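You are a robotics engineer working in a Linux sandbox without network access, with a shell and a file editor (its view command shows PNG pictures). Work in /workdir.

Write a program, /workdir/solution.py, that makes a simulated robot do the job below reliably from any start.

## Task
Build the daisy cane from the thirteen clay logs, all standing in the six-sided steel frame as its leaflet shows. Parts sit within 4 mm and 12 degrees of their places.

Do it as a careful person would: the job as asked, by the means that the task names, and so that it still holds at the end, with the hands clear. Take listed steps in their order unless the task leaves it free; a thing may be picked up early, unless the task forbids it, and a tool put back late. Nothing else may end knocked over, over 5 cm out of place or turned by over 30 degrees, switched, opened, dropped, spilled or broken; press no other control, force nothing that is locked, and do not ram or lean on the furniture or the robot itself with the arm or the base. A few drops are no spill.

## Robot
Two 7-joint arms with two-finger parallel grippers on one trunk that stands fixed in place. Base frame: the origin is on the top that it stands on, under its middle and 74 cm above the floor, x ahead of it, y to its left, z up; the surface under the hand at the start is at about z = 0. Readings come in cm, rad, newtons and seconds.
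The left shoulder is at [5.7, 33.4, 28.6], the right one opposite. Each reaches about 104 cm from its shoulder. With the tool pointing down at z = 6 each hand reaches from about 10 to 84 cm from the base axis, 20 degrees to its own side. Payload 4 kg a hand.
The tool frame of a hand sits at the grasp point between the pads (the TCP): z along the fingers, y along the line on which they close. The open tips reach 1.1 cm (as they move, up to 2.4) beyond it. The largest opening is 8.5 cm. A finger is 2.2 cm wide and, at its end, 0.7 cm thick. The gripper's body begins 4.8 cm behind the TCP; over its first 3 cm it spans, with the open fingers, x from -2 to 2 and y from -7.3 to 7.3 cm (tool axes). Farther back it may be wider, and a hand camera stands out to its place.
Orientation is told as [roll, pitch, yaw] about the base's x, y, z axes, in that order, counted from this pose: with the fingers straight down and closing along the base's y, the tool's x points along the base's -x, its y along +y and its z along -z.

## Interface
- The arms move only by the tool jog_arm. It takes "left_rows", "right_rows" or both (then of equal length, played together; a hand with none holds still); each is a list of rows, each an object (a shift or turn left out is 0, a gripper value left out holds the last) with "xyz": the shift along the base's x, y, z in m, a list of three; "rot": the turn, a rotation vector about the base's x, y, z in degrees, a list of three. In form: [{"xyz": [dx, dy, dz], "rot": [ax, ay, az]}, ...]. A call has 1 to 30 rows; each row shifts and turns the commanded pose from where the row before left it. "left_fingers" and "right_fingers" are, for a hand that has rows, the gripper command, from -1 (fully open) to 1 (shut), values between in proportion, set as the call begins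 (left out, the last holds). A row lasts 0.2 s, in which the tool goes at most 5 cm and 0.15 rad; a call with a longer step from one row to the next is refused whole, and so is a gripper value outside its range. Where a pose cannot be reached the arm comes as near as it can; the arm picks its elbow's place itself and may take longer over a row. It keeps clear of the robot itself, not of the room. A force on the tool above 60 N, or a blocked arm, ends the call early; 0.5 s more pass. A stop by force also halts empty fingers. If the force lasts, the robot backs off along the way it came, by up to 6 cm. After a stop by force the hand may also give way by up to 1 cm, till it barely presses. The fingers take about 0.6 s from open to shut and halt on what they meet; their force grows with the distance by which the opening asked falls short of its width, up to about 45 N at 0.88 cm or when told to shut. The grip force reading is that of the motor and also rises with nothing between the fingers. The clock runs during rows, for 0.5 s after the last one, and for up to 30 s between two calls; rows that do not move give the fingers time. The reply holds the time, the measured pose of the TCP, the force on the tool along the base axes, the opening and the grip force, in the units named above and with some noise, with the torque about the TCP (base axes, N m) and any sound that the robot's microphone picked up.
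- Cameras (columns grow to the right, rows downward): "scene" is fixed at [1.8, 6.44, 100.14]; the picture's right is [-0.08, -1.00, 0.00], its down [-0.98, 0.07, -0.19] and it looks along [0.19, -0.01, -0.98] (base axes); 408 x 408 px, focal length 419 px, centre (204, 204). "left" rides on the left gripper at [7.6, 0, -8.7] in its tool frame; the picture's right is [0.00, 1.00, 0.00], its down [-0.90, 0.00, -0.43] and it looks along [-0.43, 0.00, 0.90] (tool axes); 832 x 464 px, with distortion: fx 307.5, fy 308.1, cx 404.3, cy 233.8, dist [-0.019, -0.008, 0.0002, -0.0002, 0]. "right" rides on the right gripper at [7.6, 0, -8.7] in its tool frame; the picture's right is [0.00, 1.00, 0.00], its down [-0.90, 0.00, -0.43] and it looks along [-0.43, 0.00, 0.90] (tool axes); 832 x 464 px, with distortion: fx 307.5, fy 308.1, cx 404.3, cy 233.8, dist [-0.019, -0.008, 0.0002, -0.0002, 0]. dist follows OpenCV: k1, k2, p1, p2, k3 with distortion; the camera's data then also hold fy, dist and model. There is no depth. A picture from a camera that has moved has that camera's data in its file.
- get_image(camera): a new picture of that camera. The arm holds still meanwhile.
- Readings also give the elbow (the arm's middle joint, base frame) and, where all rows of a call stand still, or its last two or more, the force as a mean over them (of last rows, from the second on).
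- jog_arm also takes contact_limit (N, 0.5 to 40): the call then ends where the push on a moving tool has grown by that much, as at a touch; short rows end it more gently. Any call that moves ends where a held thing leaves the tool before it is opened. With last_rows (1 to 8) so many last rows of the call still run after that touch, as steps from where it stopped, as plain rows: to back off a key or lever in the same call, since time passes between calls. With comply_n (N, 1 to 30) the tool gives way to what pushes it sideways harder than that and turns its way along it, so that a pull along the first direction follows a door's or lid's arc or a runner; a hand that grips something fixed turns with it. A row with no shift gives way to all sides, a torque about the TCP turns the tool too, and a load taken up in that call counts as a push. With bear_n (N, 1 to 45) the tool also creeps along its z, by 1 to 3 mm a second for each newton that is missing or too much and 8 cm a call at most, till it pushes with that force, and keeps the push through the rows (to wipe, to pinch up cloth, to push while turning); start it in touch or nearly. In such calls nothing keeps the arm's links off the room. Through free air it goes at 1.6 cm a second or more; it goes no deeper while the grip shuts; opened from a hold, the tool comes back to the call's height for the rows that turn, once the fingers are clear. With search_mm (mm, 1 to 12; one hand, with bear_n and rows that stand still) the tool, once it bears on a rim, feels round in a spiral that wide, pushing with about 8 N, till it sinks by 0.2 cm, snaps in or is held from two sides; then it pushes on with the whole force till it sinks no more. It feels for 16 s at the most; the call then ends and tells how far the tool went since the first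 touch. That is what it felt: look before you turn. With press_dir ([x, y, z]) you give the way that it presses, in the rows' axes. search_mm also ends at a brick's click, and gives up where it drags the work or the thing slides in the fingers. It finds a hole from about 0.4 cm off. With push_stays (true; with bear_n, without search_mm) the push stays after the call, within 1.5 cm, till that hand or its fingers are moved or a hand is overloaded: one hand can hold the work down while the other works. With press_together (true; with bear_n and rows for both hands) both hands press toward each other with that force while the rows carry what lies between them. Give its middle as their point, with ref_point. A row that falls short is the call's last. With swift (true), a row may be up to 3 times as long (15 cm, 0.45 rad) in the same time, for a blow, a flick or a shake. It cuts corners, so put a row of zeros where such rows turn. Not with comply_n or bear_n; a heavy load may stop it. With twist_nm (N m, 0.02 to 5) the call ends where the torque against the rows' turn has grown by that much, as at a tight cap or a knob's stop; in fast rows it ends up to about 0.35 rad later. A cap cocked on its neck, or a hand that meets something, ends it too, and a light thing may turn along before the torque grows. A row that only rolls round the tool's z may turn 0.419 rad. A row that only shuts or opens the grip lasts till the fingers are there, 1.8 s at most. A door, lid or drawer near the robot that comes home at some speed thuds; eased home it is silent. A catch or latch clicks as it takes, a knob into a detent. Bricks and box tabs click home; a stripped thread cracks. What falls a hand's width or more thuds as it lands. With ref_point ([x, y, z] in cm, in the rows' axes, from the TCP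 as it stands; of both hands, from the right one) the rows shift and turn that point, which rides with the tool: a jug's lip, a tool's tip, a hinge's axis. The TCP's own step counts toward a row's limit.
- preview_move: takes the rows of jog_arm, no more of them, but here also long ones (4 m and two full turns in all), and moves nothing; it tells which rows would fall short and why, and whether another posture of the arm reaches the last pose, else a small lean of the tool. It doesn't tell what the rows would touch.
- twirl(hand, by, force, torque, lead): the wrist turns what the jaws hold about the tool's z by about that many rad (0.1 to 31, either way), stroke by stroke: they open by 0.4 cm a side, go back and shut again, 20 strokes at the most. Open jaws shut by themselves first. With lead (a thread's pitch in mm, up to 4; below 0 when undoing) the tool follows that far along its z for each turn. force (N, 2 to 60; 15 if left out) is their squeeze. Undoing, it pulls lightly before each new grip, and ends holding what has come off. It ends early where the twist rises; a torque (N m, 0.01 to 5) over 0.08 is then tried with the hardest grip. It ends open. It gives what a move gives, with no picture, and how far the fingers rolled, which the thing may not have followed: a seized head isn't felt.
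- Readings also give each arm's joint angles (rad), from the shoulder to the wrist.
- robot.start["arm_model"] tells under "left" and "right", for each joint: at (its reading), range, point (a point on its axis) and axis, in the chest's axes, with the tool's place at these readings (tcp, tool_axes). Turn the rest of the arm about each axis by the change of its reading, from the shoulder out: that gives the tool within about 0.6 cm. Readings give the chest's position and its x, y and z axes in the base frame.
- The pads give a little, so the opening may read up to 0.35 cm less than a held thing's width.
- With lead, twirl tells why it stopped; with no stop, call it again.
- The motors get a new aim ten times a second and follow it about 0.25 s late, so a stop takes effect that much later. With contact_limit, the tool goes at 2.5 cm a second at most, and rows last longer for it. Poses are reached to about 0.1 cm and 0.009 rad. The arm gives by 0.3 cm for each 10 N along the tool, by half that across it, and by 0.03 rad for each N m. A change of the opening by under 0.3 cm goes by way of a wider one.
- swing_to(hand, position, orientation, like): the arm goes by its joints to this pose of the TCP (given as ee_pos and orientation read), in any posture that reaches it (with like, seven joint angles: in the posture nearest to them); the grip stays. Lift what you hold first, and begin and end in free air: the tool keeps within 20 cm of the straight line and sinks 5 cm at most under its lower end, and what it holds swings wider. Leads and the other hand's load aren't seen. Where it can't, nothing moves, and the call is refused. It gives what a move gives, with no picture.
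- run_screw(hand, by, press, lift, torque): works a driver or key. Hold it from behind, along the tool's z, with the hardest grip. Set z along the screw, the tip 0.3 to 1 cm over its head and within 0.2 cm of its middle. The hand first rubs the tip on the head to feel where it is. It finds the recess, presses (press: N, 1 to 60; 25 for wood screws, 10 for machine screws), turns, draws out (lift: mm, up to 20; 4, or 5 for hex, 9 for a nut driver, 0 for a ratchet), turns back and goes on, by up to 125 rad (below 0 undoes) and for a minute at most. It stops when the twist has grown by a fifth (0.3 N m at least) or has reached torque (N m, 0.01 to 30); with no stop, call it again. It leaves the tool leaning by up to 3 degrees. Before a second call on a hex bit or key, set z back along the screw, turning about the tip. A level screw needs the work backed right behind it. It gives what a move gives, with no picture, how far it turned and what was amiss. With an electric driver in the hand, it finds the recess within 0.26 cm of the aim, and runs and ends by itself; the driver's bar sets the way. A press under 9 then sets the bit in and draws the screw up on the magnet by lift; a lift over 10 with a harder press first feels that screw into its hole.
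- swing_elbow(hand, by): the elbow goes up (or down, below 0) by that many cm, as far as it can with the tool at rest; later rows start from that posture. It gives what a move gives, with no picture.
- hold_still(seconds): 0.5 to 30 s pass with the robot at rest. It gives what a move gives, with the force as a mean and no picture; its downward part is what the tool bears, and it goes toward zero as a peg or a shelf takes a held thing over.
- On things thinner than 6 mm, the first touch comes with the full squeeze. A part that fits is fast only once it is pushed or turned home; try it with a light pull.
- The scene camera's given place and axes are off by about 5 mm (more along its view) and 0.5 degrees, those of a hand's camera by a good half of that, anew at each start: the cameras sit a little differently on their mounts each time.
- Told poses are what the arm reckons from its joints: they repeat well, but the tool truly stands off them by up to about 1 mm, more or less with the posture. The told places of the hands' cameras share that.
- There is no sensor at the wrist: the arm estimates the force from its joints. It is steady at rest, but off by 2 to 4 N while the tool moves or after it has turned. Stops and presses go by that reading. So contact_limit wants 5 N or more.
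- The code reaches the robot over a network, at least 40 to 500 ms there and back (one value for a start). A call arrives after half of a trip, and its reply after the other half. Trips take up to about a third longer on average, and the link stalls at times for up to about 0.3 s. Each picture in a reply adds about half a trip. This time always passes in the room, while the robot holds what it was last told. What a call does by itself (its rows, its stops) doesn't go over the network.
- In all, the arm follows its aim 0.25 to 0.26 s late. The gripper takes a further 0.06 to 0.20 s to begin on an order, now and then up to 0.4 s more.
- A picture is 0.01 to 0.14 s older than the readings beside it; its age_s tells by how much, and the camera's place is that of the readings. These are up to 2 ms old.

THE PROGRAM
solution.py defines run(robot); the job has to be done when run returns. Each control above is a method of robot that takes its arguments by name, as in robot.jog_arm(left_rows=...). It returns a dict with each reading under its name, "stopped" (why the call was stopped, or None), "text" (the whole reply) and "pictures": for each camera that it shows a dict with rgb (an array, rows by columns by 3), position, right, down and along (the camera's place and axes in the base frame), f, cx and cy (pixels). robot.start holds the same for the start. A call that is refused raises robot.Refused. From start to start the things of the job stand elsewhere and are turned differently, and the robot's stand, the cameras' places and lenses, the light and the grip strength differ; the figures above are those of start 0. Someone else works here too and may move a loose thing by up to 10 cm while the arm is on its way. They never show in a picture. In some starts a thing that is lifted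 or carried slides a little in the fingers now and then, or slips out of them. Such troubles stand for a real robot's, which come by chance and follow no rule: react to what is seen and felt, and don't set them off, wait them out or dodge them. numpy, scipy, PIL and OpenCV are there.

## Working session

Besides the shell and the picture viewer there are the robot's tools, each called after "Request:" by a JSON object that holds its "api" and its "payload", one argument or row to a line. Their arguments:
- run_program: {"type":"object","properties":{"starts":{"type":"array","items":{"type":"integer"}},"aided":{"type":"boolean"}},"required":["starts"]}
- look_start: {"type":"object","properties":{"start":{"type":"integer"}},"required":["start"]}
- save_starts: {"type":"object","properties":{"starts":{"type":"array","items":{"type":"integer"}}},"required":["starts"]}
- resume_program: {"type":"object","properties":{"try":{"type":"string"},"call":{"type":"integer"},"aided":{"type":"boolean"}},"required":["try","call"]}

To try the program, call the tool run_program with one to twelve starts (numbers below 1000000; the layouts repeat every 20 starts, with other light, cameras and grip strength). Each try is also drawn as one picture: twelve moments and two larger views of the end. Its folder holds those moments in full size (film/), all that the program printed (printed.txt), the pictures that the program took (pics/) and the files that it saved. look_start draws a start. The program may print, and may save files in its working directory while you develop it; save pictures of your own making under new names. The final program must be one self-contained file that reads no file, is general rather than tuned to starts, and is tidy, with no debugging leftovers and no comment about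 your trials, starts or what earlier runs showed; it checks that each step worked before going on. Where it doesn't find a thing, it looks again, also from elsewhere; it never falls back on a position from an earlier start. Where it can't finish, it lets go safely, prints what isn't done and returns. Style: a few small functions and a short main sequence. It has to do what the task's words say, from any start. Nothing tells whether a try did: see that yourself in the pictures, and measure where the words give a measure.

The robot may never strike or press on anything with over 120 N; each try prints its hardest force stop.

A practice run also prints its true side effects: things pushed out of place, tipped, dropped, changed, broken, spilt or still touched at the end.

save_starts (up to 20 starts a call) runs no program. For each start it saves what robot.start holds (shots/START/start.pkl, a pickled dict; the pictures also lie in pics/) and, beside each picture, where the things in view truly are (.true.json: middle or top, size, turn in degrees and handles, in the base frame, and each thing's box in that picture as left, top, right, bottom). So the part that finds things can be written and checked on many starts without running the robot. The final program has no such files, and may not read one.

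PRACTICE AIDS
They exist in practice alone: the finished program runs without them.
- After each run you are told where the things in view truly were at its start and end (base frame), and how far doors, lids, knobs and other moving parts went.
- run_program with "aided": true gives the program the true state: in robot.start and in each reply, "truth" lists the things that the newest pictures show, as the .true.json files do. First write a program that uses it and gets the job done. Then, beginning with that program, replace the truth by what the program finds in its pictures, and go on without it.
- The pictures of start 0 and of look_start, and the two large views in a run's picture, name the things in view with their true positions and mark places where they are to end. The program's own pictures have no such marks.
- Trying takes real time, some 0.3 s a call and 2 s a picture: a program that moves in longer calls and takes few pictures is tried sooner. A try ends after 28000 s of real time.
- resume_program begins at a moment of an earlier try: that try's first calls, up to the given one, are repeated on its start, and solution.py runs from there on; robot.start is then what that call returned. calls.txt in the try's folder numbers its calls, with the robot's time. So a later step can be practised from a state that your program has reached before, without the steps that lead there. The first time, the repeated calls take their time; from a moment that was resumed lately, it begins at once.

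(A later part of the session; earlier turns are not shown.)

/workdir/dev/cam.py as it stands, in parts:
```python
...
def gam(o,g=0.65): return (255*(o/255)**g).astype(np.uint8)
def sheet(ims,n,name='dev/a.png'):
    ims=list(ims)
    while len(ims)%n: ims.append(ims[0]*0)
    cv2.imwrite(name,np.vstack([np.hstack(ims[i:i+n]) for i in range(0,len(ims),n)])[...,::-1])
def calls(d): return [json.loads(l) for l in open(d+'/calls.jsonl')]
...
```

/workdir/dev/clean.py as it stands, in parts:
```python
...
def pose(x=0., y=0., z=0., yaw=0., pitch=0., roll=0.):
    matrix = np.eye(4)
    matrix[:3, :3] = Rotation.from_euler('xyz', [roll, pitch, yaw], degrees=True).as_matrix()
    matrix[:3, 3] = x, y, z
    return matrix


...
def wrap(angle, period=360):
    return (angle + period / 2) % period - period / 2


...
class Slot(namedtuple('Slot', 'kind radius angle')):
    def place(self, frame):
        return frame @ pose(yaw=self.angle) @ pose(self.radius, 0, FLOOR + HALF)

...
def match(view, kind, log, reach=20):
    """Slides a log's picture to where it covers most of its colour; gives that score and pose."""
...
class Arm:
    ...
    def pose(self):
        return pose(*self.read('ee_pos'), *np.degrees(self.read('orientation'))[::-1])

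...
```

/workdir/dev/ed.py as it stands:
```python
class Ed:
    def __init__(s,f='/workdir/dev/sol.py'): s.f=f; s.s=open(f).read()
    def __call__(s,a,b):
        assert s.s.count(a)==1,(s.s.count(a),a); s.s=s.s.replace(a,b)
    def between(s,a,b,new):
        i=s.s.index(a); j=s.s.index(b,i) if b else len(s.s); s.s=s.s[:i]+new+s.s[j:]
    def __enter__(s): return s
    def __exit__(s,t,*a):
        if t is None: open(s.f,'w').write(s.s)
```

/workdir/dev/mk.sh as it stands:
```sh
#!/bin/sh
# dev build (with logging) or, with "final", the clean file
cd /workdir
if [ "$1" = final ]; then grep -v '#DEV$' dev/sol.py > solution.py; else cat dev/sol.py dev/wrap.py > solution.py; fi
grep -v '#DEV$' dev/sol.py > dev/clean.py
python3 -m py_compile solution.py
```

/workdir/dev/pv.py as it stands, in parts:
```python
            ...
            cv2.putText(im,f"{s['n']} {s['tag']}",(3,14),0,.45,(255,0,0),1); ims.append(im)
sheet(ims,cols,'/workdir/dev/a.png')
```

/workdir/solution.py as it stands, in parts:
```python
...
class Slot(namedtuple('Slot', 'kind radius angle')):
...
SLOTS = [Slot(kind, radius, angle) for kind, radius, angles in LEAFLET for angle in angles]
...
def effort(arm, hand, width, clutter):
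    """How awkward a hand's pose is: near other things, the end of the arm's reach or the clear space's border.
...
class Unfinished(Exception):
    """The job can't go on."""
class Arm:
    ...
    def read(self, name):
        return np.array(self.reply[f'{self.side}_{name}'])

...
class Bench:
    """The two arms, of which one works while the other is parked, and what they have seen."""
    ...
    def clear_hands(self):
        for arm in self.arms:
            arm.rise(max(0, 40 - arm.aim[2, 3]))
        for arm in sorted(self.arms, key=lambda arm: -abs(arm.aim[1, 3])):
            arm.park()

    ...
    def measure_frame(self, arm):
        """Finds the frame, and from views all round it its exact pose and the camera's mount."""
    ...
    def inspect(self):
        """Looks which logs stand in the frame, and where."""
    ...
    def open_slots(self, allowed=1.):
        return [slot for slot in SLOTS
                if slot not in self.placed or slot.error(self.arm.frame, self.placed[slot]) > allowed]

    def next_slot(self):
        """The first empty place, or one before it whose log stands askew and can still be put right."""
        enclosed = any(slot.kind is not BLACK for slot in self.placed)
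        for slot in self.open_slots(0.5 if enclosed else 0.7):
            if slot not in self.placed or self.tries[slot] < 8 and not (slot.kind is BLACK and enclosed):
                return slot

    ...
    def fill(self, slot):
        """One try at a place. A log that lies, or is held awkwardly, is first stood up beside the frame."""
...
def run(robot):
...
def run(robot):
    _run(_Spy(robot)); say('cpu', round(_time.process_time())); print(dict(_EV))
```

View /workdir/runs/024_start68/film.png

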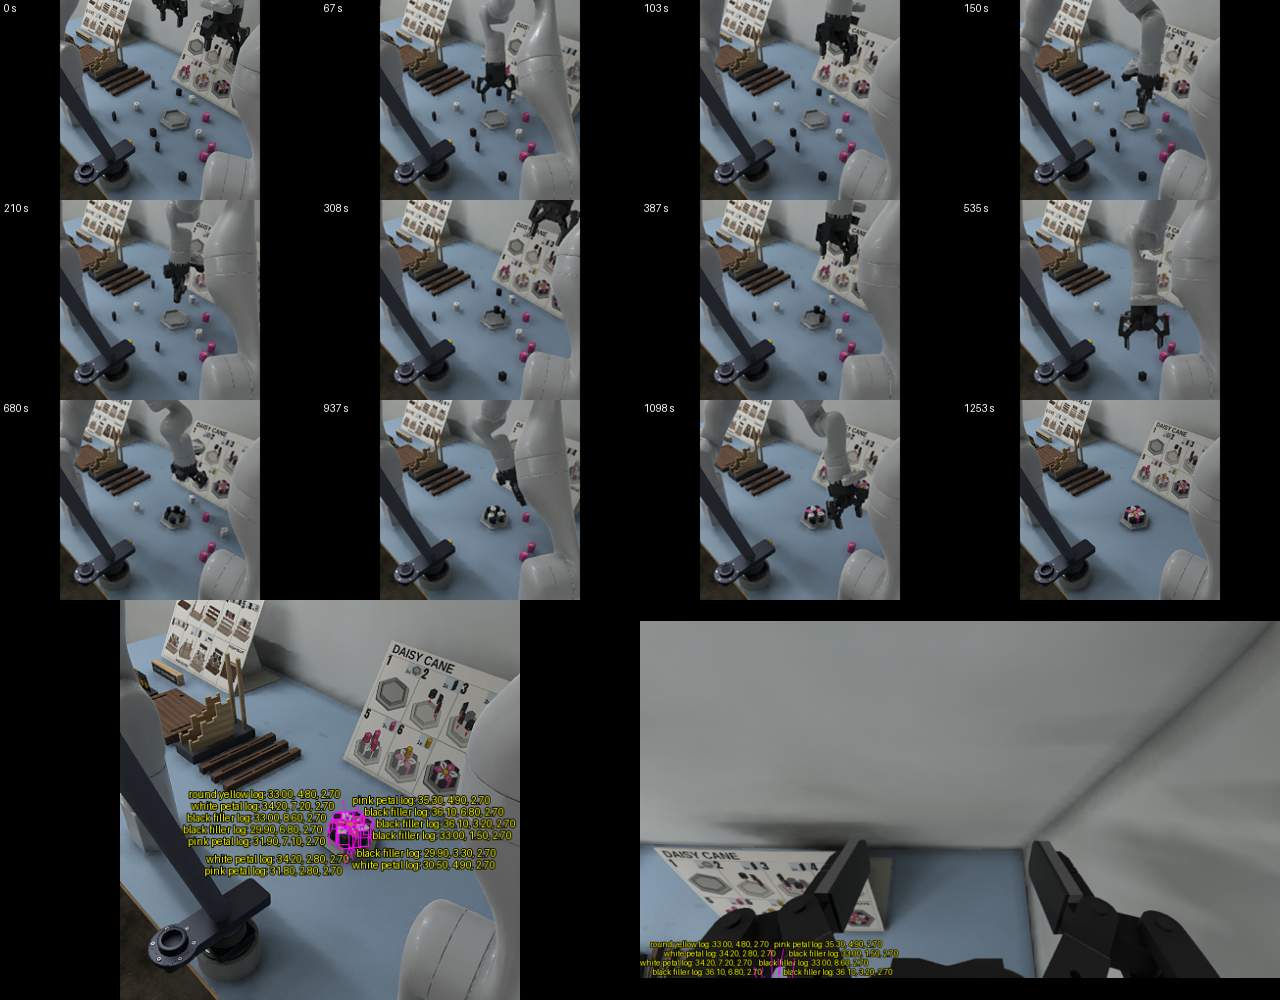

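```bash
cd /workdir; export PYTHONPATH=dev:$PYTHONPATH; python3 - <<'E'
from ed import Ed
with Ed() as e:
    e("""class Slot(namedtuple('Slot', 'kind radius angle')):
""",'''class Slot(namedtuple('Slot', 'kind radius angle')):
    """A log's place in the frame."""

    def __str__(self):
        return f'{self.kind.name} log ' + (f'at {self.angle} degrees' if self.radius else 'in the middle')

''')
    e("        arm, self.placed = self.arm, {}\n","        arm = self.arm\n")
    e("""over the frame')
        for slot in SLOTS:""","""over the frame')
        self.placed = {}
        for slot in SLOTS:""")
    e.between("def run(robot):",None,'''def run(robot):
    bench = Bench(robot)
    try:
        bench.clear_hands()
        for arm in bench.arms:
            bench.measure_frame(arm)
        while slot := bench.next_slot():
            if bench.tries[slot] > 9:
                raise Unfinished(f'the {slot} does not go into its place')
            bench.fill(slot)
            bench.inspect()
            if slot not in bench.placed:
                print(f'The {slot} is not in the frame yet.')
    except Unfinished as reason:
        print(f'Stopped: {reason}.')
    bench.clear_hands()
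    missing = ', '.join(map(str, bench.open_slots()))
    print(f'Not in place: {missing}.' if missing else 'The cane is built.')
''')
E
dev/mk.sh final; wc -l solution.py; awk 'length>120{print FILENAME":"FNR": "length}' solution.py; grep -nE 'say\(|show\(|note\(|keep\(|report\(|truth|open\(|DEV' solution.py; python3 -m pyflakes solution.py 2>&1 | head; python3 - <<'E'
import ast,collections,re
s=open('/workdir/solution.py').read(); t=ast.parse(s)
names=set()
for n in ast.walk(t):
    if isinstance(n,(ast.FunctionDef,ast.ClassDef)): names.add(n.name)
    if isinstance(n,ast.Name) and isinstance(n.ctx,ast.Store): names.add(n.id)
    if isinstance(n,ast.Attribute) and isinstance(n.ctx,ast.Store): names.add(n.attr)
print([n for n in names if len(re.findall(r'\b'+n+r'\b',s))<2])
for f in ast.walk(t):
    if isinstance(f,ast.FunctionDef):
        st={n.id for n in ast.walk(f) if isinstance(n,ast.Name) and isinstance(n.ctx,ast.Store)}|{a.arg for a in f.args.args}
        ld={n.id for n in ast.walk(f) if isinstance(n,ast.Name) and isinstance(n.ctx,ast.Load)}
        if st-ld-{'_'}: print(f.name,st-ld)
E
```

```text
703 solution.py
solution.py:642: 126
python3.13: No module named pyflakes
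['run', '__str__']
```

```bash
cd /workdir; export PYTHONPATH=dev:$PYTHONPATH; python3 - <<'E'
from ed import Ed
with Ed() as e:
    e("""            return effort(arm, log @ hold, grip.width + 2, clutter) + 3 * max(0, 5 - room) + norm((log - arm.aim)[:2, 3]) / 15
""","""            way = norm((log - arm.aim)[:2, 3])
            return effort(arm, log @ hold, grip.width + 2, clutter) + 3 * max(0, 5 - room) + way / 15
""")
E
dev/mk.sh final; awk 'length>120' solution.py | wc -l; tail -22 solution.py; md5sum solution.py
```

```text
0
        if self.arm.read('grip_width') < 8:
            self.arm.let_go()


def run(robot):
    bench = Bench(robot)
    try:
        bench.clear_hands()
        for arm in bench.arms:
            bench.measure_frame(arm)
        while slot := bench.next_slot():
            if bench.tries[slot] > 9:
                raise Unfinished(f'the {slot} does not go into its place')
            bench.fill(slot)
            bench.inspect()
            if slot not in bench.placed:
                print(f'The {slot} is not in the frame yet.')
    except Unfinished as reason:
        print(f'Stopped: {reason}.')
    bench.clear_hands()
    missing = ', '.join(map(str, bench.open_slots()))
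    print(f'Not in place: {missing}.' if missing else 'The cane is built.')
246e9dabd2efb4f3be8fc1a7a6976614  solution.py
```

Request:
{"api": "run_program", "payload": {
  "starts": [70,71,72,73,74,75,76,77,78,79]
}}

```text
start 70: the program ran to its end; ended at 1223 s after 508 calls; force stops 0; side effects: none; picture: runs/025_start70/film.png
truly, at the start (base frame, cm): black filler log middle [43.0, 15.5, 1.8], turned -61.0 degrees; black filler log middle [32.1, 7.7, 1.8], turned -12.0 degrees; black filler log middle [37.2, 7.8, 1.8], turned 106.0 degrees; black filler log middle [20.8, -21.4, 1.8], turned -178.0 degrees; black filler log middle [48.6, 16.9, 1.8], turned 19.0 degrees; black filler log middle [21.3, -7.6, 1.8], turned 129.0 degrees; white petal log middle [16.3, -3.0, 1.8], turned 90.0 degrees; pink petal log middle [32.4, -36.8, 1.8], turned 115.0 degrees; white petal log middle [48.2, -12.5, 1.8], turned -120.0 degrees; pink petal log middle [45.6, -2.4, 1.8], turned -138.0 degrees; white petal log middle [25.0, -14.3, 1.8], turned 18.0 degrees; pink petal log middle [33.7, -15.5, 1.8], turned 166.0 degrees; round yellow log middle [11.9, -24.3, 1.8], turned 119.0 degrees; cane leaflet middle [62.4, -5.0, 13.3], turned -90.0 degrees; slotted rail middle [35.5, 25.5, 1.0], turned 0.0 degrees; steel cane frame middle [33.0, -5.0, 1.1], turned -90.0 degrees
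truly, at the end (base frame, cm): black filler log middle [29.9, -3.2, 2.7], turned 150.0 degrees; black filler log middle [36.1, -6.7, 2.7], turned 149.0 degrees; black filler log middle [33.0, -8.5, 2.7], turned 91.0 degrees; black filler log middle [29.9, -6.7, 2.7], turned 28.0 degrees; black filler log middle [32.9, -1.5, 2.7], turned -90.0 degrees; black filler log middle [36.1, -3.3, 2.7], turned -149.0 degrees; white petal log middle [34.2, -7.1, 2.7], turned -59.0 degrees; pink petal log middle [31.8, -2.8, 2.7], turned 121.0 degrees; white petal log middle [30.6, -4.9, 2.7], turned -178.0 degrees; pink petal log middle [35.4, -5.0, 2.7], turned 5.0 degrees; white petal log middle [34.2, -2.8, 2.7], turned 59.0 degrees; pink petal log middle [31.7, -7.0, 2.7], turned -119.0 degrees; round yellow log middle [33.0, -4.8, 2.7], turned 137.0 degrees
The yellow log in the middle is not in the frame yet.
The cane is built.

start 71: the program ran to its end; ended at 1245 s after 500 calls; force stops 0; side effects: none; picture: runs/025_start71/film.png
truly, at the start (base frame, cm): black filler log middle [26.3, 18.2, 1.8], turned -50.0 degrees; black filler log middle [38.8, -4.4, 1.8], turned -175.0 degrees; black filler log middle [37.4, -36.6, 1.8], turned -36.0 degrees; black filler log middle [36.9, -22.7, 1.8], turned -36.0 degrees; black filler log middle [14.2, 5.1, 1.8], turned 88.0 degrees; black filler log middle [18.0, -0.7, 1.8], turned -103.0 degrees; white petal log middle [23.9, 10.3, 1.8], turned -77.0 degrees; pink petal log middle [43.2, -6.9, 1.8], turned 9.0 degrees; white petal log middle [37.7, 12.1, 1.8], turned 19.0 degrees; pink petal log middle [36.2, -13.8, 1.8], turned -27.0 degrees; white petal log middle [15.2, 19.4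, 1.8], turned 139.0 degrees; pink petal log middle [30.7, 9.9, 1.8], turned -58.0 degrees; round yellow log middle [21.9, -12.4, 1.8], turned -157.0 degrees; cane leaflet middle [57.5, -5.8, 13.3], turned -90.0 degrees; sign post middle [37.0, 46.3, 11.2], turned -90.0 degrees; slotted rail middle [30.5, 30.5, 1.0], turned 0.0 degrees
truly, at the end (base frame, cm): black filler log middle [24.9, -1.7, 2.7], turned 29.0 degrees; black filler log middle [31.1, -1.8, 2.7], turned -31.0 degrees; black filler log middle [27.9, 3.4, 2.7], turned -90.0 degrees; black filler log middle [24.9, 1.7, 2.7], turned -30.0 degrees; black filler log middle [28.0, -3.5, 2.7], turned 89.0 degrees; black filler log middle [31.0, 1.8, 2.7], turned 30.0 degrees; white petal log middle [29.2, 2.1, 2.7], turned 61.0 degrees; pink petal log middle [26.8, 2.1, 2.7], turned 121.0 degrees; white petal log middle [29.3, -2.1, 2.7], turned -60.0 degrees; pink petal log middle [30.4, -0.1, 2.7], turned 1.0 degrees; white petal log middle [25.5, 0.0, 2.7], turned -178.0 degrees; pink petal log middle [26.8, -2.1, 2.7], turned -119.0 degrees; round yellow log middle [27.9, -0.1, 2.7], turned -153.0 degrees
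The white log at 180 degrees is not in the frame yet.
The cane is built.

start 72: the program ran to its end; ended at 1052 s after 490 calls; force stops 0; side effects: none; picture: runs/025_start72/film.png
truly, at the start (base frame, cm): black filler log middle [12.2, 5.0, 1.8], turned 173.0 degrees; black filler log middle [40.4, 12.2, 1.8], turned 1.0 degrees; black filler log middle [16.4, 8.2, 1.8], turned 6.0 degrees; black filler log middle [30.7, -10.7, 1.8], turned 67.0 degrees; black filler log middle [35.0, 14.7, 1.8], turned 34.0 degrees; white petal log middle [16.6, 15.2, 1.8], turned 154.0 degrees; pink petal log middle [37.8, 1.3, 1.8], turned -58.0 degrees; white petal log middle [28.4, 23.4, 1.8], turned 81.0 degrees; pink petal log middle [16.7, -26.3, 1.8], turned 99.0 degrees; white petal log middle [18.9, -12.6, 1.8], turned -161.0 degrees; pink petal log middle [43.4, -19.8, 1.8], turned 165.0 degrees; round yellow log middle [32.8, -32.3, 1.8], turned 170.0 degrees; cane leaflet middle [57.3, 4.5, 13.3], turned -89.0 degrees; steel cane frame middle [28.0, 0.0, 1.1], turned -90.0 degrees; slotted rail middle [30.5, 30.5, 1.0], turned 0.0 degrees; slotted rail middle [30.5, 35.4, 1.0], turned 0.0 degrees
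truly, at the end (base frame, cm): black filler log middle [24.9, -1.7, 2.7], turned 31.0 degrees; black filler log middle [24.9, 1.8, 2.7], turned -30.0 degrees; black filler log middle [28.0, 3.6, 2.7], turned 90.0 degrees; black filler log middle [31.1, -1.8, 2.7], turned -30.0 degrees; black filler log middle [31.1, 1.8, 2.7], turned -149.0 degrees; black filler log middle [28.0, -3.5, 2.7], turned 89.0 degrees; white petal log middle [29.1, -2.2, 2.7], turned -58.0 degrees; pink petal log middle [30.4, 0.0, 2.7], turned -1.0 degrees; white petal log middle [25.6, 0.0, 2.7], turned -179.0 degrees; pink petal log middle [26.9, 2.1, 2.7], turned 123.0 degrees; white petal log middle [29.3, 2.1, 2.7], turned 63.0 degrees; pink petal log middle [26.8, -2.0, 2.7], turned -120.0 degrees; round yellow log middle [28.1, 0.0, 2.7], turned -163.0 degrees
The yellow log in the middle is not in the frame yet.
The cane is built.

start 73: the program ran to its end; ended at 960 s after 471 calls; force stops 0; side effects: none; picture: runs/025_start73/film.png
truly, at the start (base frame, cm): black filler log middle [7.4, 21.6, 1.8], turned 160.0 degrees; black filler log middle [20.6, -13.2, 1.8], turned -156.0 degrees; black filler log middle [15.1, -4.4, 1.8], turned 35.0 degrees; black filler log middle [25.6, -14.2, 1.8], turned 26.0 degrees; black filler log middle [35.7, -18.5, 1.8], turned 131.0 degrees; black filler log middle [13.4, 15.8, 1.8], turned -40.0 degrees; white petal log middle [38.2, 26.4, 1.8], turned -149.0 degrees; pink petal log middle [23.4, -19.5, 1.8], turned 169.0 degrees; white petal log middle [38.2, 10.8, 1.8], turned 175.0 degrees; pink petal log middle [31.9, 20.1, 1.8], turned -121.0 degrees; white petal log middle [20.8, 15.1, 1.8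], turned -109.0 degrees; pink petal log middle [18.1, 5.6, 1.8], turned 116.0 degrees; round yellow log middle [41.1, -3.9, 1.8], turned -135.0 degrees; sign post middle [37.0, 51.3, 11.2], turned -90.0 degrees; sign post middle [37.0, 55.7, 11.2], turned -90.0 degrees; cane leaflet middle [56.9, 0.3, 13.3], turned -89.0 degrees
truly, at the end (base frame, cm): black filler log middle [27.9, 8.5, 2.7], turned 90.0 degrees; black filler log middle [25.0, 3.2, 2.7], turned -152.0 degrees; black filler log middle [31.1, 6.8, 2.7], turned 32.0 degrees; black filler log middle [28.0, 1.5, 2.7], turned 91.0 degrees; black filler log middle [24.9, 6.8, 2.7], turned 150.0 degrees; black filler log middle [31.0, 3.3, 2.7], turned -31.0 degrees; white petal log middle [25.5, 5.0, 2.7], turned -178.0 degrees; pink petal log middle [30.4, 5.0, 2.7], turned -1.0 degrees; white petal log middle [29.2, 7.1, 2.7], turned 61.0 degrees; pink petal log middle [26.7, 3.0, 2.7], turned -121.0 degrees; white petal log middle [29.3, 2.9, 2.7], turned -61.0 degrees; pink petal log middle [26.8, 7.0, 2.7], turned 120.0 degrees; round yellow log middle [27.9, 5.0, 2.7], turned -135.0 degrees
The cane is built.

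start 74: the program ran to its end; ended at 1140 s after 537 calls; force stops 0; side effects: none; picture: runs/025_start74/film.png
truly, at the start (base frame, cm): black filler log middle [44.3, 3.7, 1.8], turned 162.0 degrees; black filler log middle [35.3, -33.6, 1.8], turned -119.0 degrees; black filler log middle [43.3, -37.1, 1.8], turned -54.0 degrees; black filler log middle [46.0, -18.9, 1.8], turned -73.0 degrees; black filler log middle [43.4, -49.4, 1.8], turned 17.0 degrees; black filler log middle [24.2, -21.9, 1.8], turned -152.0 degrees; white petal log middle [30.2, 10.3, 1.8], turned 139.0 degrees; pink petal log middle [27.0, -37.4, 1.8], turned -152.0 degrees; white petal log middle [41.7, -2.2, 1.8], turned -44.0 degrees; pink petal log middle [44.0, -9.8, 1.8], turned 139.0 degrees; white petal log middle [28.6, -27.0, 1.8], turned 126.0 degrees; pink petal log middle [40.5, -26.2, 1.8], turned 131.0 degrees; round yellow log middle [24.4, -11.4, 1.8], turned 18.0 degrees; sign post middle [42.0, 31.3, 11.2], turned -90.0 degrees; slotted rail middle [35.5, 15.5, 1.0], turned 0.0 degrees; slotted rail middle [35.5, 20.4, 1.0], turned 0.0 degrees
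truly, at the end (base frame, cm): black filler log middle [29.9, -16.7, 2.7], turned 31.0 degrees; black filler log middle [33.0, -18.5, 2.7], turned 90.0 degrees; black filler log middle [30.0, -13.1, 2.7], turned 150.0 degrees; black filler log middle [36.0, -16.7, 2.7], turned -32.0 degrees; black filler log middle [33.0, -11.4, 2.7], turned 89.0 degrees; black filler log middle [36.1, -13.3, 2.7], turned -150.0 degrees; white petal log middle [30.7, -15.0, 2.7], turned -180.0 degrees; pink petal log middle [35.3, -15.0, 2.7], turned 0.0 degrees; white petal log middle [34.2, -17.1, 2.7], turned -58.0 degrees; pink petal log middle [31.9, -17.1, 2.7], turned -119.0 degrees; white petal log middle [34.2, -12.9, 2.7], turned 60.0 degrees; pink petal log middle [31.8, -12.9, 2.7], turned 120.0 degrees; round yellow log middle [33.0, -15.0, 2.7], turned 19.0 degrees
The pink log at 0 degrees is not in the frame yet.
The cane is built.

start 75: the program ran to its end; ended at 1175 s after 496 calls; force stops 0; side effects: none; picture: runs/025_start75/film.png
truly, at the start (base frame, cm): black filler log middle [29.9, 33.3, 1.8], turned -36.0 degrees; black filler log middle [28.2, -1.4, 1.8], turned 4.0 degrees; black filler log middle [47.4, 12.5, 1.8], turned 98.0 degrees; black filler log middle [32.2, 0.0, 1.8], turned -46.0 degrees; black filler log middle [13.0, 3.0, 1.8], turned 68.0 degrees; black filler log middle [45.2, 23.3, 1.8], turned -56.0 degrees; white petal log middle [30.9, 27.6, 1.8], turned -29.0 degrees; pink petal log middle [32.5, -6.2, 1.8], turned -88.0 degrees; white petal log middle [16.3, 28.0, 1.8], turned -70.0 degrees; pink petal log middle [48.3, -7.3, 1.8], turned 18.0 degrees; white petal log middle [17.8, 14.0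, 1.8], turned -148.0 degrees; pink petal log middle [23.0, -4.1, 1.8], turned -179.0 degrees; round yellow log middle [43.2, 13.7, 1.8], turned -99.0 degrees; sign post middle [42.0, 56.3, 11.2], turned -90.0 degrees; sign post middle [42.0, 60.7, 11.2], turned -90.0 degrees; steel cane frame middle [33.0, 10.0, 1.1], turned -90.0 degrees
truly, at the end (base frame, cm): black filler log middle [33.0, 13.5, 2.7], turned -91.0 degrees; black filler log middle [36.0, 8.4, 2.7], turned -30.0 degrees; black filler log middle [32.9, 6.5, 2.7], turned 91.0 degrees; black filler log middle [36.0, 11.8, 2.7], turned -150.0 degrees; black filler log middle [30.0, 11.8, 2.7], turned -31.0 degrees; black filler log middle [29.9, 8.2, 2.7], turned -149.0 degrees; white petal log middle [34.2, 7.9, 2.7], turned -61.0 degrees; pink petal log middle [31.8, 7.9, 2.7], turned -121.0 degrees; white petal log middle [30.5, 10.0, 2.7], turned -179.0 degrees; pink petal log middle [31.8, 12.1, 2.7], turned 122.0 degrees; white petal log middle [34.1, 12.1, 2.7], turned 61.0 degrees; pink petal log middle [35.3, 10.1, 2.7], turned 1.0 degrees; round yellow log middle [33.0, 10.1, 2.7], turned -103.0 degrees
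The black log at 90 degrees is not in the frame yet.
The cane is built.

start 76: the program ran to its end; ended at 1231 s after 545 calls; force stops 0; side effects: none; picture: runs/025_start76/film.png
truly, at the start (base frame, cm): black filler log middle [43.9, -18.0, 1.8], turned -84.0 degrees; black filler log middle [35.0, 16.9, 1.8], turned -135.0 degrees; black filler log middle [31.1, -28.7, 1.8], turned 9.0 degrees; black filler log middle [41.0, -36.2, 1.8], turned -90.0 degrees; black filler log middle [28.4, 9.6, 1.8], turned 20.0 degrees; black filler log middle [44.9, 7.9, 1.8], turned -119.0 degrees; white petal log middle [46.7, 3.0, 1.8], turned -70.0 degrees; pink petal log middle [33.4, -21.3, 1.8], turned 113.0 degrees; white petal log middle [16.0, 1.2, 1.8], turned -179.0 degrees; pink petal log middle [21.8, -9.8, 1.8], turned 39.0 degrees; white petal log middle [10.8, 0.1, 1.8], turned 62.0 degrees; pink petal log middle [38.2, -22.7, 1.8], turned -93.0 degrees; round yellow log middle [47.3, -11.4, 1.8], turned -24.0 degrees; steel cane frame middle [33.0, -5.0, 1.1], turned -90.0 degrees; cane leaflet middle [61.6, -7.8, 13.3], turned -91.0 degrees; slotted rail middle [35.5, 25.5, 1.0], turned 0.0 degrees
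truly, at the end (base frame, cm): black filler log middle [36.1, -6.7, 2.7], turned 149.0 degrees; black filler log middle [29.9, -6.7, 2.7], turned -151.0 degrees; black filler log middle [30.0, -3.1, 2.7], turned 149.0 degrees; black filler log middle [33.1, -1.4, 2.7], turned 88.0 degrees; black filler log middle [36.1, -3.3, 2.7], turned 29.0 degrees; black filler log middle [33.0, -8.6, 2.7], turned -91.0 degrees; white petal log middle [34.3, -3.0, 2.7], turned 62.0 degrees; pink petal log middle [31.8, -7.1, 2.7], turned -120.0 degrees; white petal log middle [34.3, -7.1, 2.7], turned -60.0 degrees; pink petal log middle [31.9, -2.9, 2.7], turned 120.0 degrees; white petal log middle [30.6, -4.9, 2.7], turned -179.0 degrees; pink petal log middle [35.4, -5.1, 2.7], turned 0.0 degrees; round yellow log middle [33.0, -5.0, 2.7], turned -25.0 degrees
The cane is built.

start 77: the program ran to its end; ended at 1117 s after 496 calls; force stops 0; side effects: none; picture: runs/025_start77/film.png
truly, at the start (base frame, cm): black filler log middle [18.1, 17.2, 1.8], turned -6.0 degrees; black filler log middle [34.9, 22.0, 1.8], turned -19.0 degrees; black filler log middle [19.4, 3.6, 1.8], turned 135.0 degrees; black filler log middle [44.5, -7.9, 1.8], turned -28.0 degrees; black filler log middle [42.3, 5.7, 1.8], turned -44.0 degrees; black filler log middle [13.1, 11.2, 1.8], turned -82.0 degrees; white petal log middle [25.2, 9.8, 1.8], turned -31.0 degrees; pink petal log middle [18.0, -17.1, 1.8], turned 53.0 degrees; white petal log middle [44.6, 12.2, 1.8], turned 53.0 degrees; pink petal log middle [28.8, -14.1, 1.8], turned 5.0 degrees; white petal log middle [14.2, 0.5, 1.8], turned -44.0 degrees; pink petal log middle [36.8, -14.3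, 1.8], turned -135.0 degrees; round yellow log middle [9.5, 6.6, 1.8], turned 66.0 degrees; cane leaflet middle [57.4, 0.0, 13.3], turned -90.0 degrees; slotted rail middle [30.5, 30.5, 1.0], turned 0.0 degrees; steel cane frame middle [28.0, 0.0, 1.1], turned -90.0 degrees
truly, at the end (base frame, cm): black filler log middle [25.0, 1.8, 2.7], turned 149.0 degrees; black filler log middle [28.0, 3.4, 2.7], turned 90.0 degrees; black filler log middle [31.1, 1.7, 2.7], turned -151.0 degrees; black filler log middle [28.0, -3.5, 2.7], turned 90.0 degrees; black filler log middle [31.1, -1.8, 2.7], turned -29.0 degrees; black filler log middle [24.9, -1.8, 2.7], turned -151.0 degrees; white petal log middle [29.3, 2.1, 2.7], turned 61.0 degrees; pink petal log middle [26.9, 2.0, 2.7], turned 120.0 degrees; white petal log middle [25.6, 0.0, 2.7], turned -179.0 degrees; pink petal log middle [26.7, -2.1, 2.7], turned -119.0 degrees; white petal log middle [29.1, -2.2, 2.7], turned -57.0 degrees; pink petal log middle [30.3, 0.0, 2.7], turned 0.0 degrees; round yellow log middle [28.0, 0.0, 2.7], turned 63.0 degrees
The pink log at -120 degrees is not in the frame yet.
The cane is built.

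start 78: the program ran to its end; ended at 1179 s after 537 calls; force stops 0; side effects: none; picture: runs/025_start78/film.png
truly, at the start (base frame, cm): black filler log middle [20.5, 23.9, 1.8], turned 15.0 degrees; black filler log middle [44.3, -2.1, 1.8], turned -81.0 degrees; black filler log middle [14.4, 19.4, 1.8], turned 40.0 degrees; black filler log middle [38.1, -1.9, 1.8], turned 85.0 degrees; black filler log middle [45.7, 13.7, 1.8], turned 153.0 degrees; black filler log middle [19.6, 19.4, 1.8], turned -120.0 degrees; white petal log middle [19.0, 12.9, 1.8], turned -120.0 degrees; pink petal log middle [16.4, -15.5, 1.8], turned 164.0 degrees; white petal log middle [19.7, 29.7, 1.8], turned 120.0 degrees; pink petal log middle [23.5, -11.0, 1.8], turned -79.0 degrees; white petal log middle [43.5, 33.1, 1.8], turned 170.0 degrees; pink petal log middle [21.5, 5.5, 1.8], turned -47.0 degrees; round yellow log middle [40.8, -7.1, 1.8], turned 139.0 degrees; sign post middle [42.0, 56.3, 11.2], turned -90.0 degrees; slotted rail middle [35.5, 40.5, 1.0], turned 0.0 degrees; slotted rail middle [35.5, 45.4, 1.0], turned 0.0 degrees
truly, at the end (base frame, cm): black filler log middle [29.9, 11.8, 2.7], turned 151.0 degrees; black filler log middle [30.1, 8.2, 2.7], turned 30.0 degrees; black filler log middle [33.0, 13.6, 2.7], turned 88.0 degrees; black filler log middle [36.1, 11.7, 2.7], turned -151.0 degrees; black filler log middle [36.0, 8.2, 2.7], turned -28.0 degrees; black filler log middle [33.0, 6.5, 2.7], turned -90.0 degrees; white petal log middle [34.3, 12.1, 2.7], turned 62.0 degrees; pink petal log middle [31.8, 8.0, 2.7], turned -119.0 degrees; white petal log middle [34.2, 7.9, 2.7], turned -60.0 degrees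; pink petal log middle [35.4, 10.0, 2.7], turned 0.0 degrees; white petal log middle [30.6, 10.0, 2.7], turned -179.0 degrees; pink petal log middle [31.8, 12.1, 2.7], turned 120.0 degrees; round yellow log middle [32.9, 10.1, 2.7], turned 141.0 degrees
The white log at 180 degrees is not in the frame yet.
The cane is built.

start 79: the program ran to its end; ended at 1118 s after 490 calls; force stops 0; side effects: none; picture: runs/025_start79/film.png
truly, at the start (base frame, cm): black filler log middle [45.5, 9.7, 1.8], turned -17.0 degrees; black filler log middle [13.2, -2.2, 1.8], turned -51.0 degrees; black filler log middle [20.7, -12.6, 1.8], turned -175.0 degrees; black filler log middle [37.1, -9.5, 1.8], turned -61.0 degrees; black filler log middle [43.3, 5.1, 1.8], turned -90.0 degrees; black filler log middle [48.2, 21.2, 1.8], turned 125.0 degrees; white petal log middle [28.9, -5.4, 1.8], turned -53.0 degrees; pink petal log middle [37.3, -28.0, 1.8], turned 113.0 degrees; white petal log middle [31.4, 15.6, 1.8], turned -36.0 degrees; pink petal log middle [30.7, -18.4, 1.8], turned -52.0 degrees; white petal log middle [19.4, 17.5, 1.8], turned 36.0 degrees; pink petal log middle [43.3, -2.1, 1.8], turned -131.0 degrees; round yellow log middle [29.8, -10.9, 1.8], turned 149.0 degrees; cane leaflet middle [62.6, 2.3, 13.3], turned -88.0 degrees; steel cane frame middle [33.0, 5.0, 1.1], turned -90.0 degrees; slotted rail middle [35.5, 35.5, 1.0], turned 0.0 degrees
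truly, at the end (base frame, cm): black filler log middle [36.0, 3.2, 2.7], turned 150.0 degrees; black filler log middle [30.0, 3.2, 2.7], turned -150.0 degrees; black filler log middle [29.9, 6.8, 2.7], turned -31.0 degrees; black filler log middle [33.0, 1.5, 2.7], turned 89.0 degrees; black filler log middle [36.1, 6.8, 2.7], turned 33.0 degrees; black filler log middle [33.0, 8.5, 2.7], turned -89.0 degrees; white petal log middle [34.2, 2.9, 2.7], turned -57.0 degrees; pink petal log middle [31.8, 2.9, 2.7], turned -119.0 degrees; white petal log middle [34.1, 7.1, 2.7], turned 60.0 degrees; pink petal log middle [31.8, 7.0, 2.7], turned 120.0 degrees; white petal log middle [30.6, 5.1, 2.7], turned -178.0 degrees; pink petal log middle [35.4, 4.9, 2.7], turned 0.0 degrees; round yellow log middle [32.9, 4.9, 2.7], turned 146.0 degrees
The cane is built.
```

```bash
cd /workdir; export PYTHONPATH=dev:$PYTHONPATH; ls runs/025_start70/pics | head -5; cat > dev/t.py <<'E'
from clean import *
import re,glob
# x y turn; order: six black, then white/pink alternating, yellow
END={
70:(33,-5,"29.9 -3.2 150 36.1 -6.7 149 33.0 -8.5 91 29.9 -6.7 28 32.9 -1.5 -90 36.1 -3.3 -149 34.2 -7.1 -59 31.8 -2.8 121 30.6 -4.9 -178 35.4 -5.0 5 34.2 -2.8 59 31.7 -7.0 -119 33.0 -4.8 0"),
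71:(28,0,"24.9 -1.7 29 31.1 -1.8 -31 27.9 3.4 -90 24.9 1.7 -30 28.0 -3.5 89 31.0 1.8 30 29.2 2.1 61 26.8 2.1 121 29.3 -2.1 -60 30.4 -0.1 1 25.5 0 -178 26.8 -2.1 -119 27.9 -0.1 0"),
72:(28,0,"24.9 -1.7 31 24.9 1.8 -30 28 3.6 90 31.1 -1.8 -30 31.1 1.8 -149 28 -3.5 89 29.1 -2.2 -58 30.4 0 -1 25.6 0 -179 26.9 2.1 123 29.3 2.1 63 26.8 -2.0 -120 28.1 0 0"),
73:(28,5,"27.9 8.5 90 25 3.2 -152 31.1 6.8 32 28 1.5 91 24.9 6.8 150 31 3.3 -31 25.5 5 -178 30.4 5 -1 29.2 7.1 61 26.7 3 -121 29.3 2.9 -61 26.8 7 120 27.9 5 0"),
74:(33,-15,"29.9 -16.7 31 33 -18.5 90 30 -13.1 150 36 -16.7 -32 33 -11.4 89 36.1 -13.3 -150 30.7 -15 -180 35.3 -15 0 34.2 -17.1 -58 31.9 -17.1 -119 34.2 -12.9 60 31.8 -12.9 120 33 -15 0"),
75:(33,10,"33 13.5 -91 36 8.4 -30 32.9 6.5 91 36 11.8 -150 30 11.8 -31 29.9 8.2 -149 34.2 7.9 -61 31.8 7.9 -121 30.5 10 -179 31.8 12.1 122 34.1 12.1 61 35.3 10.1 1 33 10.1 0"),
76:(33,-5,"36.1 -6.7 149 29.9 -6.7 -151 30 -3.1 149 33.1 -1.4 88 36.1 -3.3 29 33 -8.6 -91 34.3 -3 62 31.8 -7.1 -120 34.3 -7.1 -60 31.9 -2.9 120 30.6 -4.9 -179 35.4 -5.1 0 33 -5 0"),
77:(28,0,"25 1.8 149 28 3.4 90 31.1 1.7 -151 28 -3.5 90 31.1 -1.8 -29 24.9 -1.8 -151 29.3 2.1 61 26.9 2 120 25.6 0 -179 26.7 -2.1 -119 29.1 -2.2 -57 30.3 0 0 28 0 0"),
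78:(33,10,"29.9 11.8 151 30.1 8.2 30 33 13.6 88 36.1 11.7 -151 36 8.2 -28 33 6.5 -90 34.3 12.1 62 31.8 8 -119 34.2 7.9 -60 35.4 10 0 30.6 10 -179 31.8 12.1 120 32.9 10.1 0"),
79:(33,5,"36 3.2 150 30 3.2 -150 29.9 6.8 -31 33 1.5 89 36.1 6.8 33 33 8.5 -89 34.2 2.9 -57 31.8 2.9 -119 34.1 7.1 60 31.8 7 120 30.6 5.1 -178 35.4 4.9 0 32.9 4.9 0")}
for s,(x,y,t) in END.items():
    F=pose(x,y); used=set(); E=[]
    for kind,(a,b,c) in zip([BLACK]*6+[WHITE,PINK]*3+[YELLOW],np.array(t.split(),float).reshape(13,3)):
        sl=min((q for q in SLOTS if q.kind is kind),key=lambda q:norm(q.place(F)[:2,3]-(a,b))); used.add(sl)
        E.append((10*norm(sl.place(F)[:2,3]-(a,b)),abs(wrap(c-sl.angle,kind.period))))
    print(s,len(used),'slots; worst mm, deg',np.max(E,0).round(1))
ims=[]
for s in END:
    d=f'runs/025_start{s}'; seq=''.join(l.split()[3][0] for l in open(d+'/calls.txt') if l[0].isdigit())
    P=sorted(p for p in glob.glob(d+'/pics/*.png') if '/000_' not in p)
    for m in re.finditer('gj{3,8}sjgsjg',seq):
        k=seq[:m.start()].count('g'); prev=seq[:m.start()].rsplit('g',1)[1]
        before=seq[:m.start()].split('g')[-2]
        if not re.match('j{3,4}sjj$',prev) : print(s,m.start(),k,before,prev,m[0],len(P),seq.count('g'))
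E
python3 dev/t.py
```

```text
000_left.json
000_left.png
000_right.json
000_right.png
000_scene.json
70 13 slots; worst mm, deg [2. 5.]
71 13 slots; worst mm, deg [1.8 2. ]
72 13 slots; worst mm, deg [1.5 3. ]
73 13 slots; worst mm, deg [1.3 2. ]
74 13 slots; worst mm, deg [1.5 2. ]
75 13 slots; worst mm, deg [1.9 2. ]
76 13 slots; worst mm, deg [1.5 2. ]
77 13 slots; worst mm, deg [1.6 3. ]
78 13 slots; worst mm, deg [1.8 2. ]
79 13 slots; worst mm, deg [1.4 3. ]
71 300 64 sj sjj gjjjsjgsjg 101 101
77 418 83 sj sjj gjjjsjgsjg 98 98
78 299 62 sj ssssjjjjj gjjjsjgsjg 103 103
```

```bash
cd /workdir; export PYTHONPATH=dev:$PYTHONPATH; python3 - <<'E'
import re
for s,sl in ((70,slice(-110,None)),(72,slice(-90,None)),(74,slice(310,440)),(75,slice(170,280))):
    seq=''.join(l.split()[3][0] for l in open(f'runs/025_start{s}/calls.txt') if l[0].isdigit())
    out=[];k=0
    for c in seq:
        out.append(f'[{k}] ' if c=='g' else c); k+=c=='g'
    print(s,''.join(out[sl]))
E
```

```text
70 [79] sj[80] sjj[81] jjjsjj[82] jjjjjjjjsj[83] sj[84] sj[85] sj[86] ssssjj[87] jjjsjjjjjsj[88] sj[89] sj[90] sj[91] sjjjjj[92] jjjsjj[93] jjjjjsj[94] sj[95] sjjjjjjjjjjjsj[96] sj[97] jjss
72 j[80] jjjsjj[81] jjjjjsj[82] sj[83] sj[84] sj[85] jssjjj[86] jjjjsssjjjjjjjssjj[87] sj[88] sj[89] sj[90] sjj[91] jjjsjj[92] jjjjjjjjsj[93] sj[94] jjss
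74 j[64] jjjsjj[65] jjjjjsj[66] sj[67] sjjjjjjjjjsj[68] sj[69] sj[70] sj[71] jssjjjjjj[72] jjjjsssjjjjjjjssjj[73] sj[74] sj[75] sj[76] sjjj[77] jjjsjj[78] jjjjjjjjsj[79] sj[80] sjjjjjjjjjjjsj[81] sj[82] sj[83] sj[84] 
75 [38] jjjsjj[39] jjjjjsj[40] sj[41] sj[42] sj[43] jsjjj[44] jjjjssjjjjjjjssjj[45] sj[46] sj[47] sj[48] sjjjj[49] jjjsjj[50] jjjjjsj[51] sj[52] sj[53] sj[54] sjj[55] jjjsjj[56] jjjjjsj[57] sj[58] 
```

```bash
cd /workdir; export PYTHONPATH=dev:$PYTHONPATH; python3 - <<'E'
from cam import *
ims=[]
for s,ks in ((71,(63,64,68)),(77,(82,83,87)),(78,(61,62,66)),(70,(86,87,91)),(72,(85,86,90)),(74,(71,72,76)),(75,(43,44,48))):
    P=sorted(p for p in glob.glob(f'runs/025_start{s}/pics/*.png') if '/000_' not in p)
    for k,t in zip(ks,('close look','last look','next try')):
        im=cv2.resize(gam(cv2.imread(P[k])[...,::-1].copy()),None,fx=.5,fy=.5,interpolation=cv2.INTER_AREA)
        cv2.putText(im,f'{s} {t}',(3,16),0,.55,(255,0,0),2); ims.append(im)
sheet(ims,3,'/workdir/dev/a.png')
E
```

```text
(no output)
```

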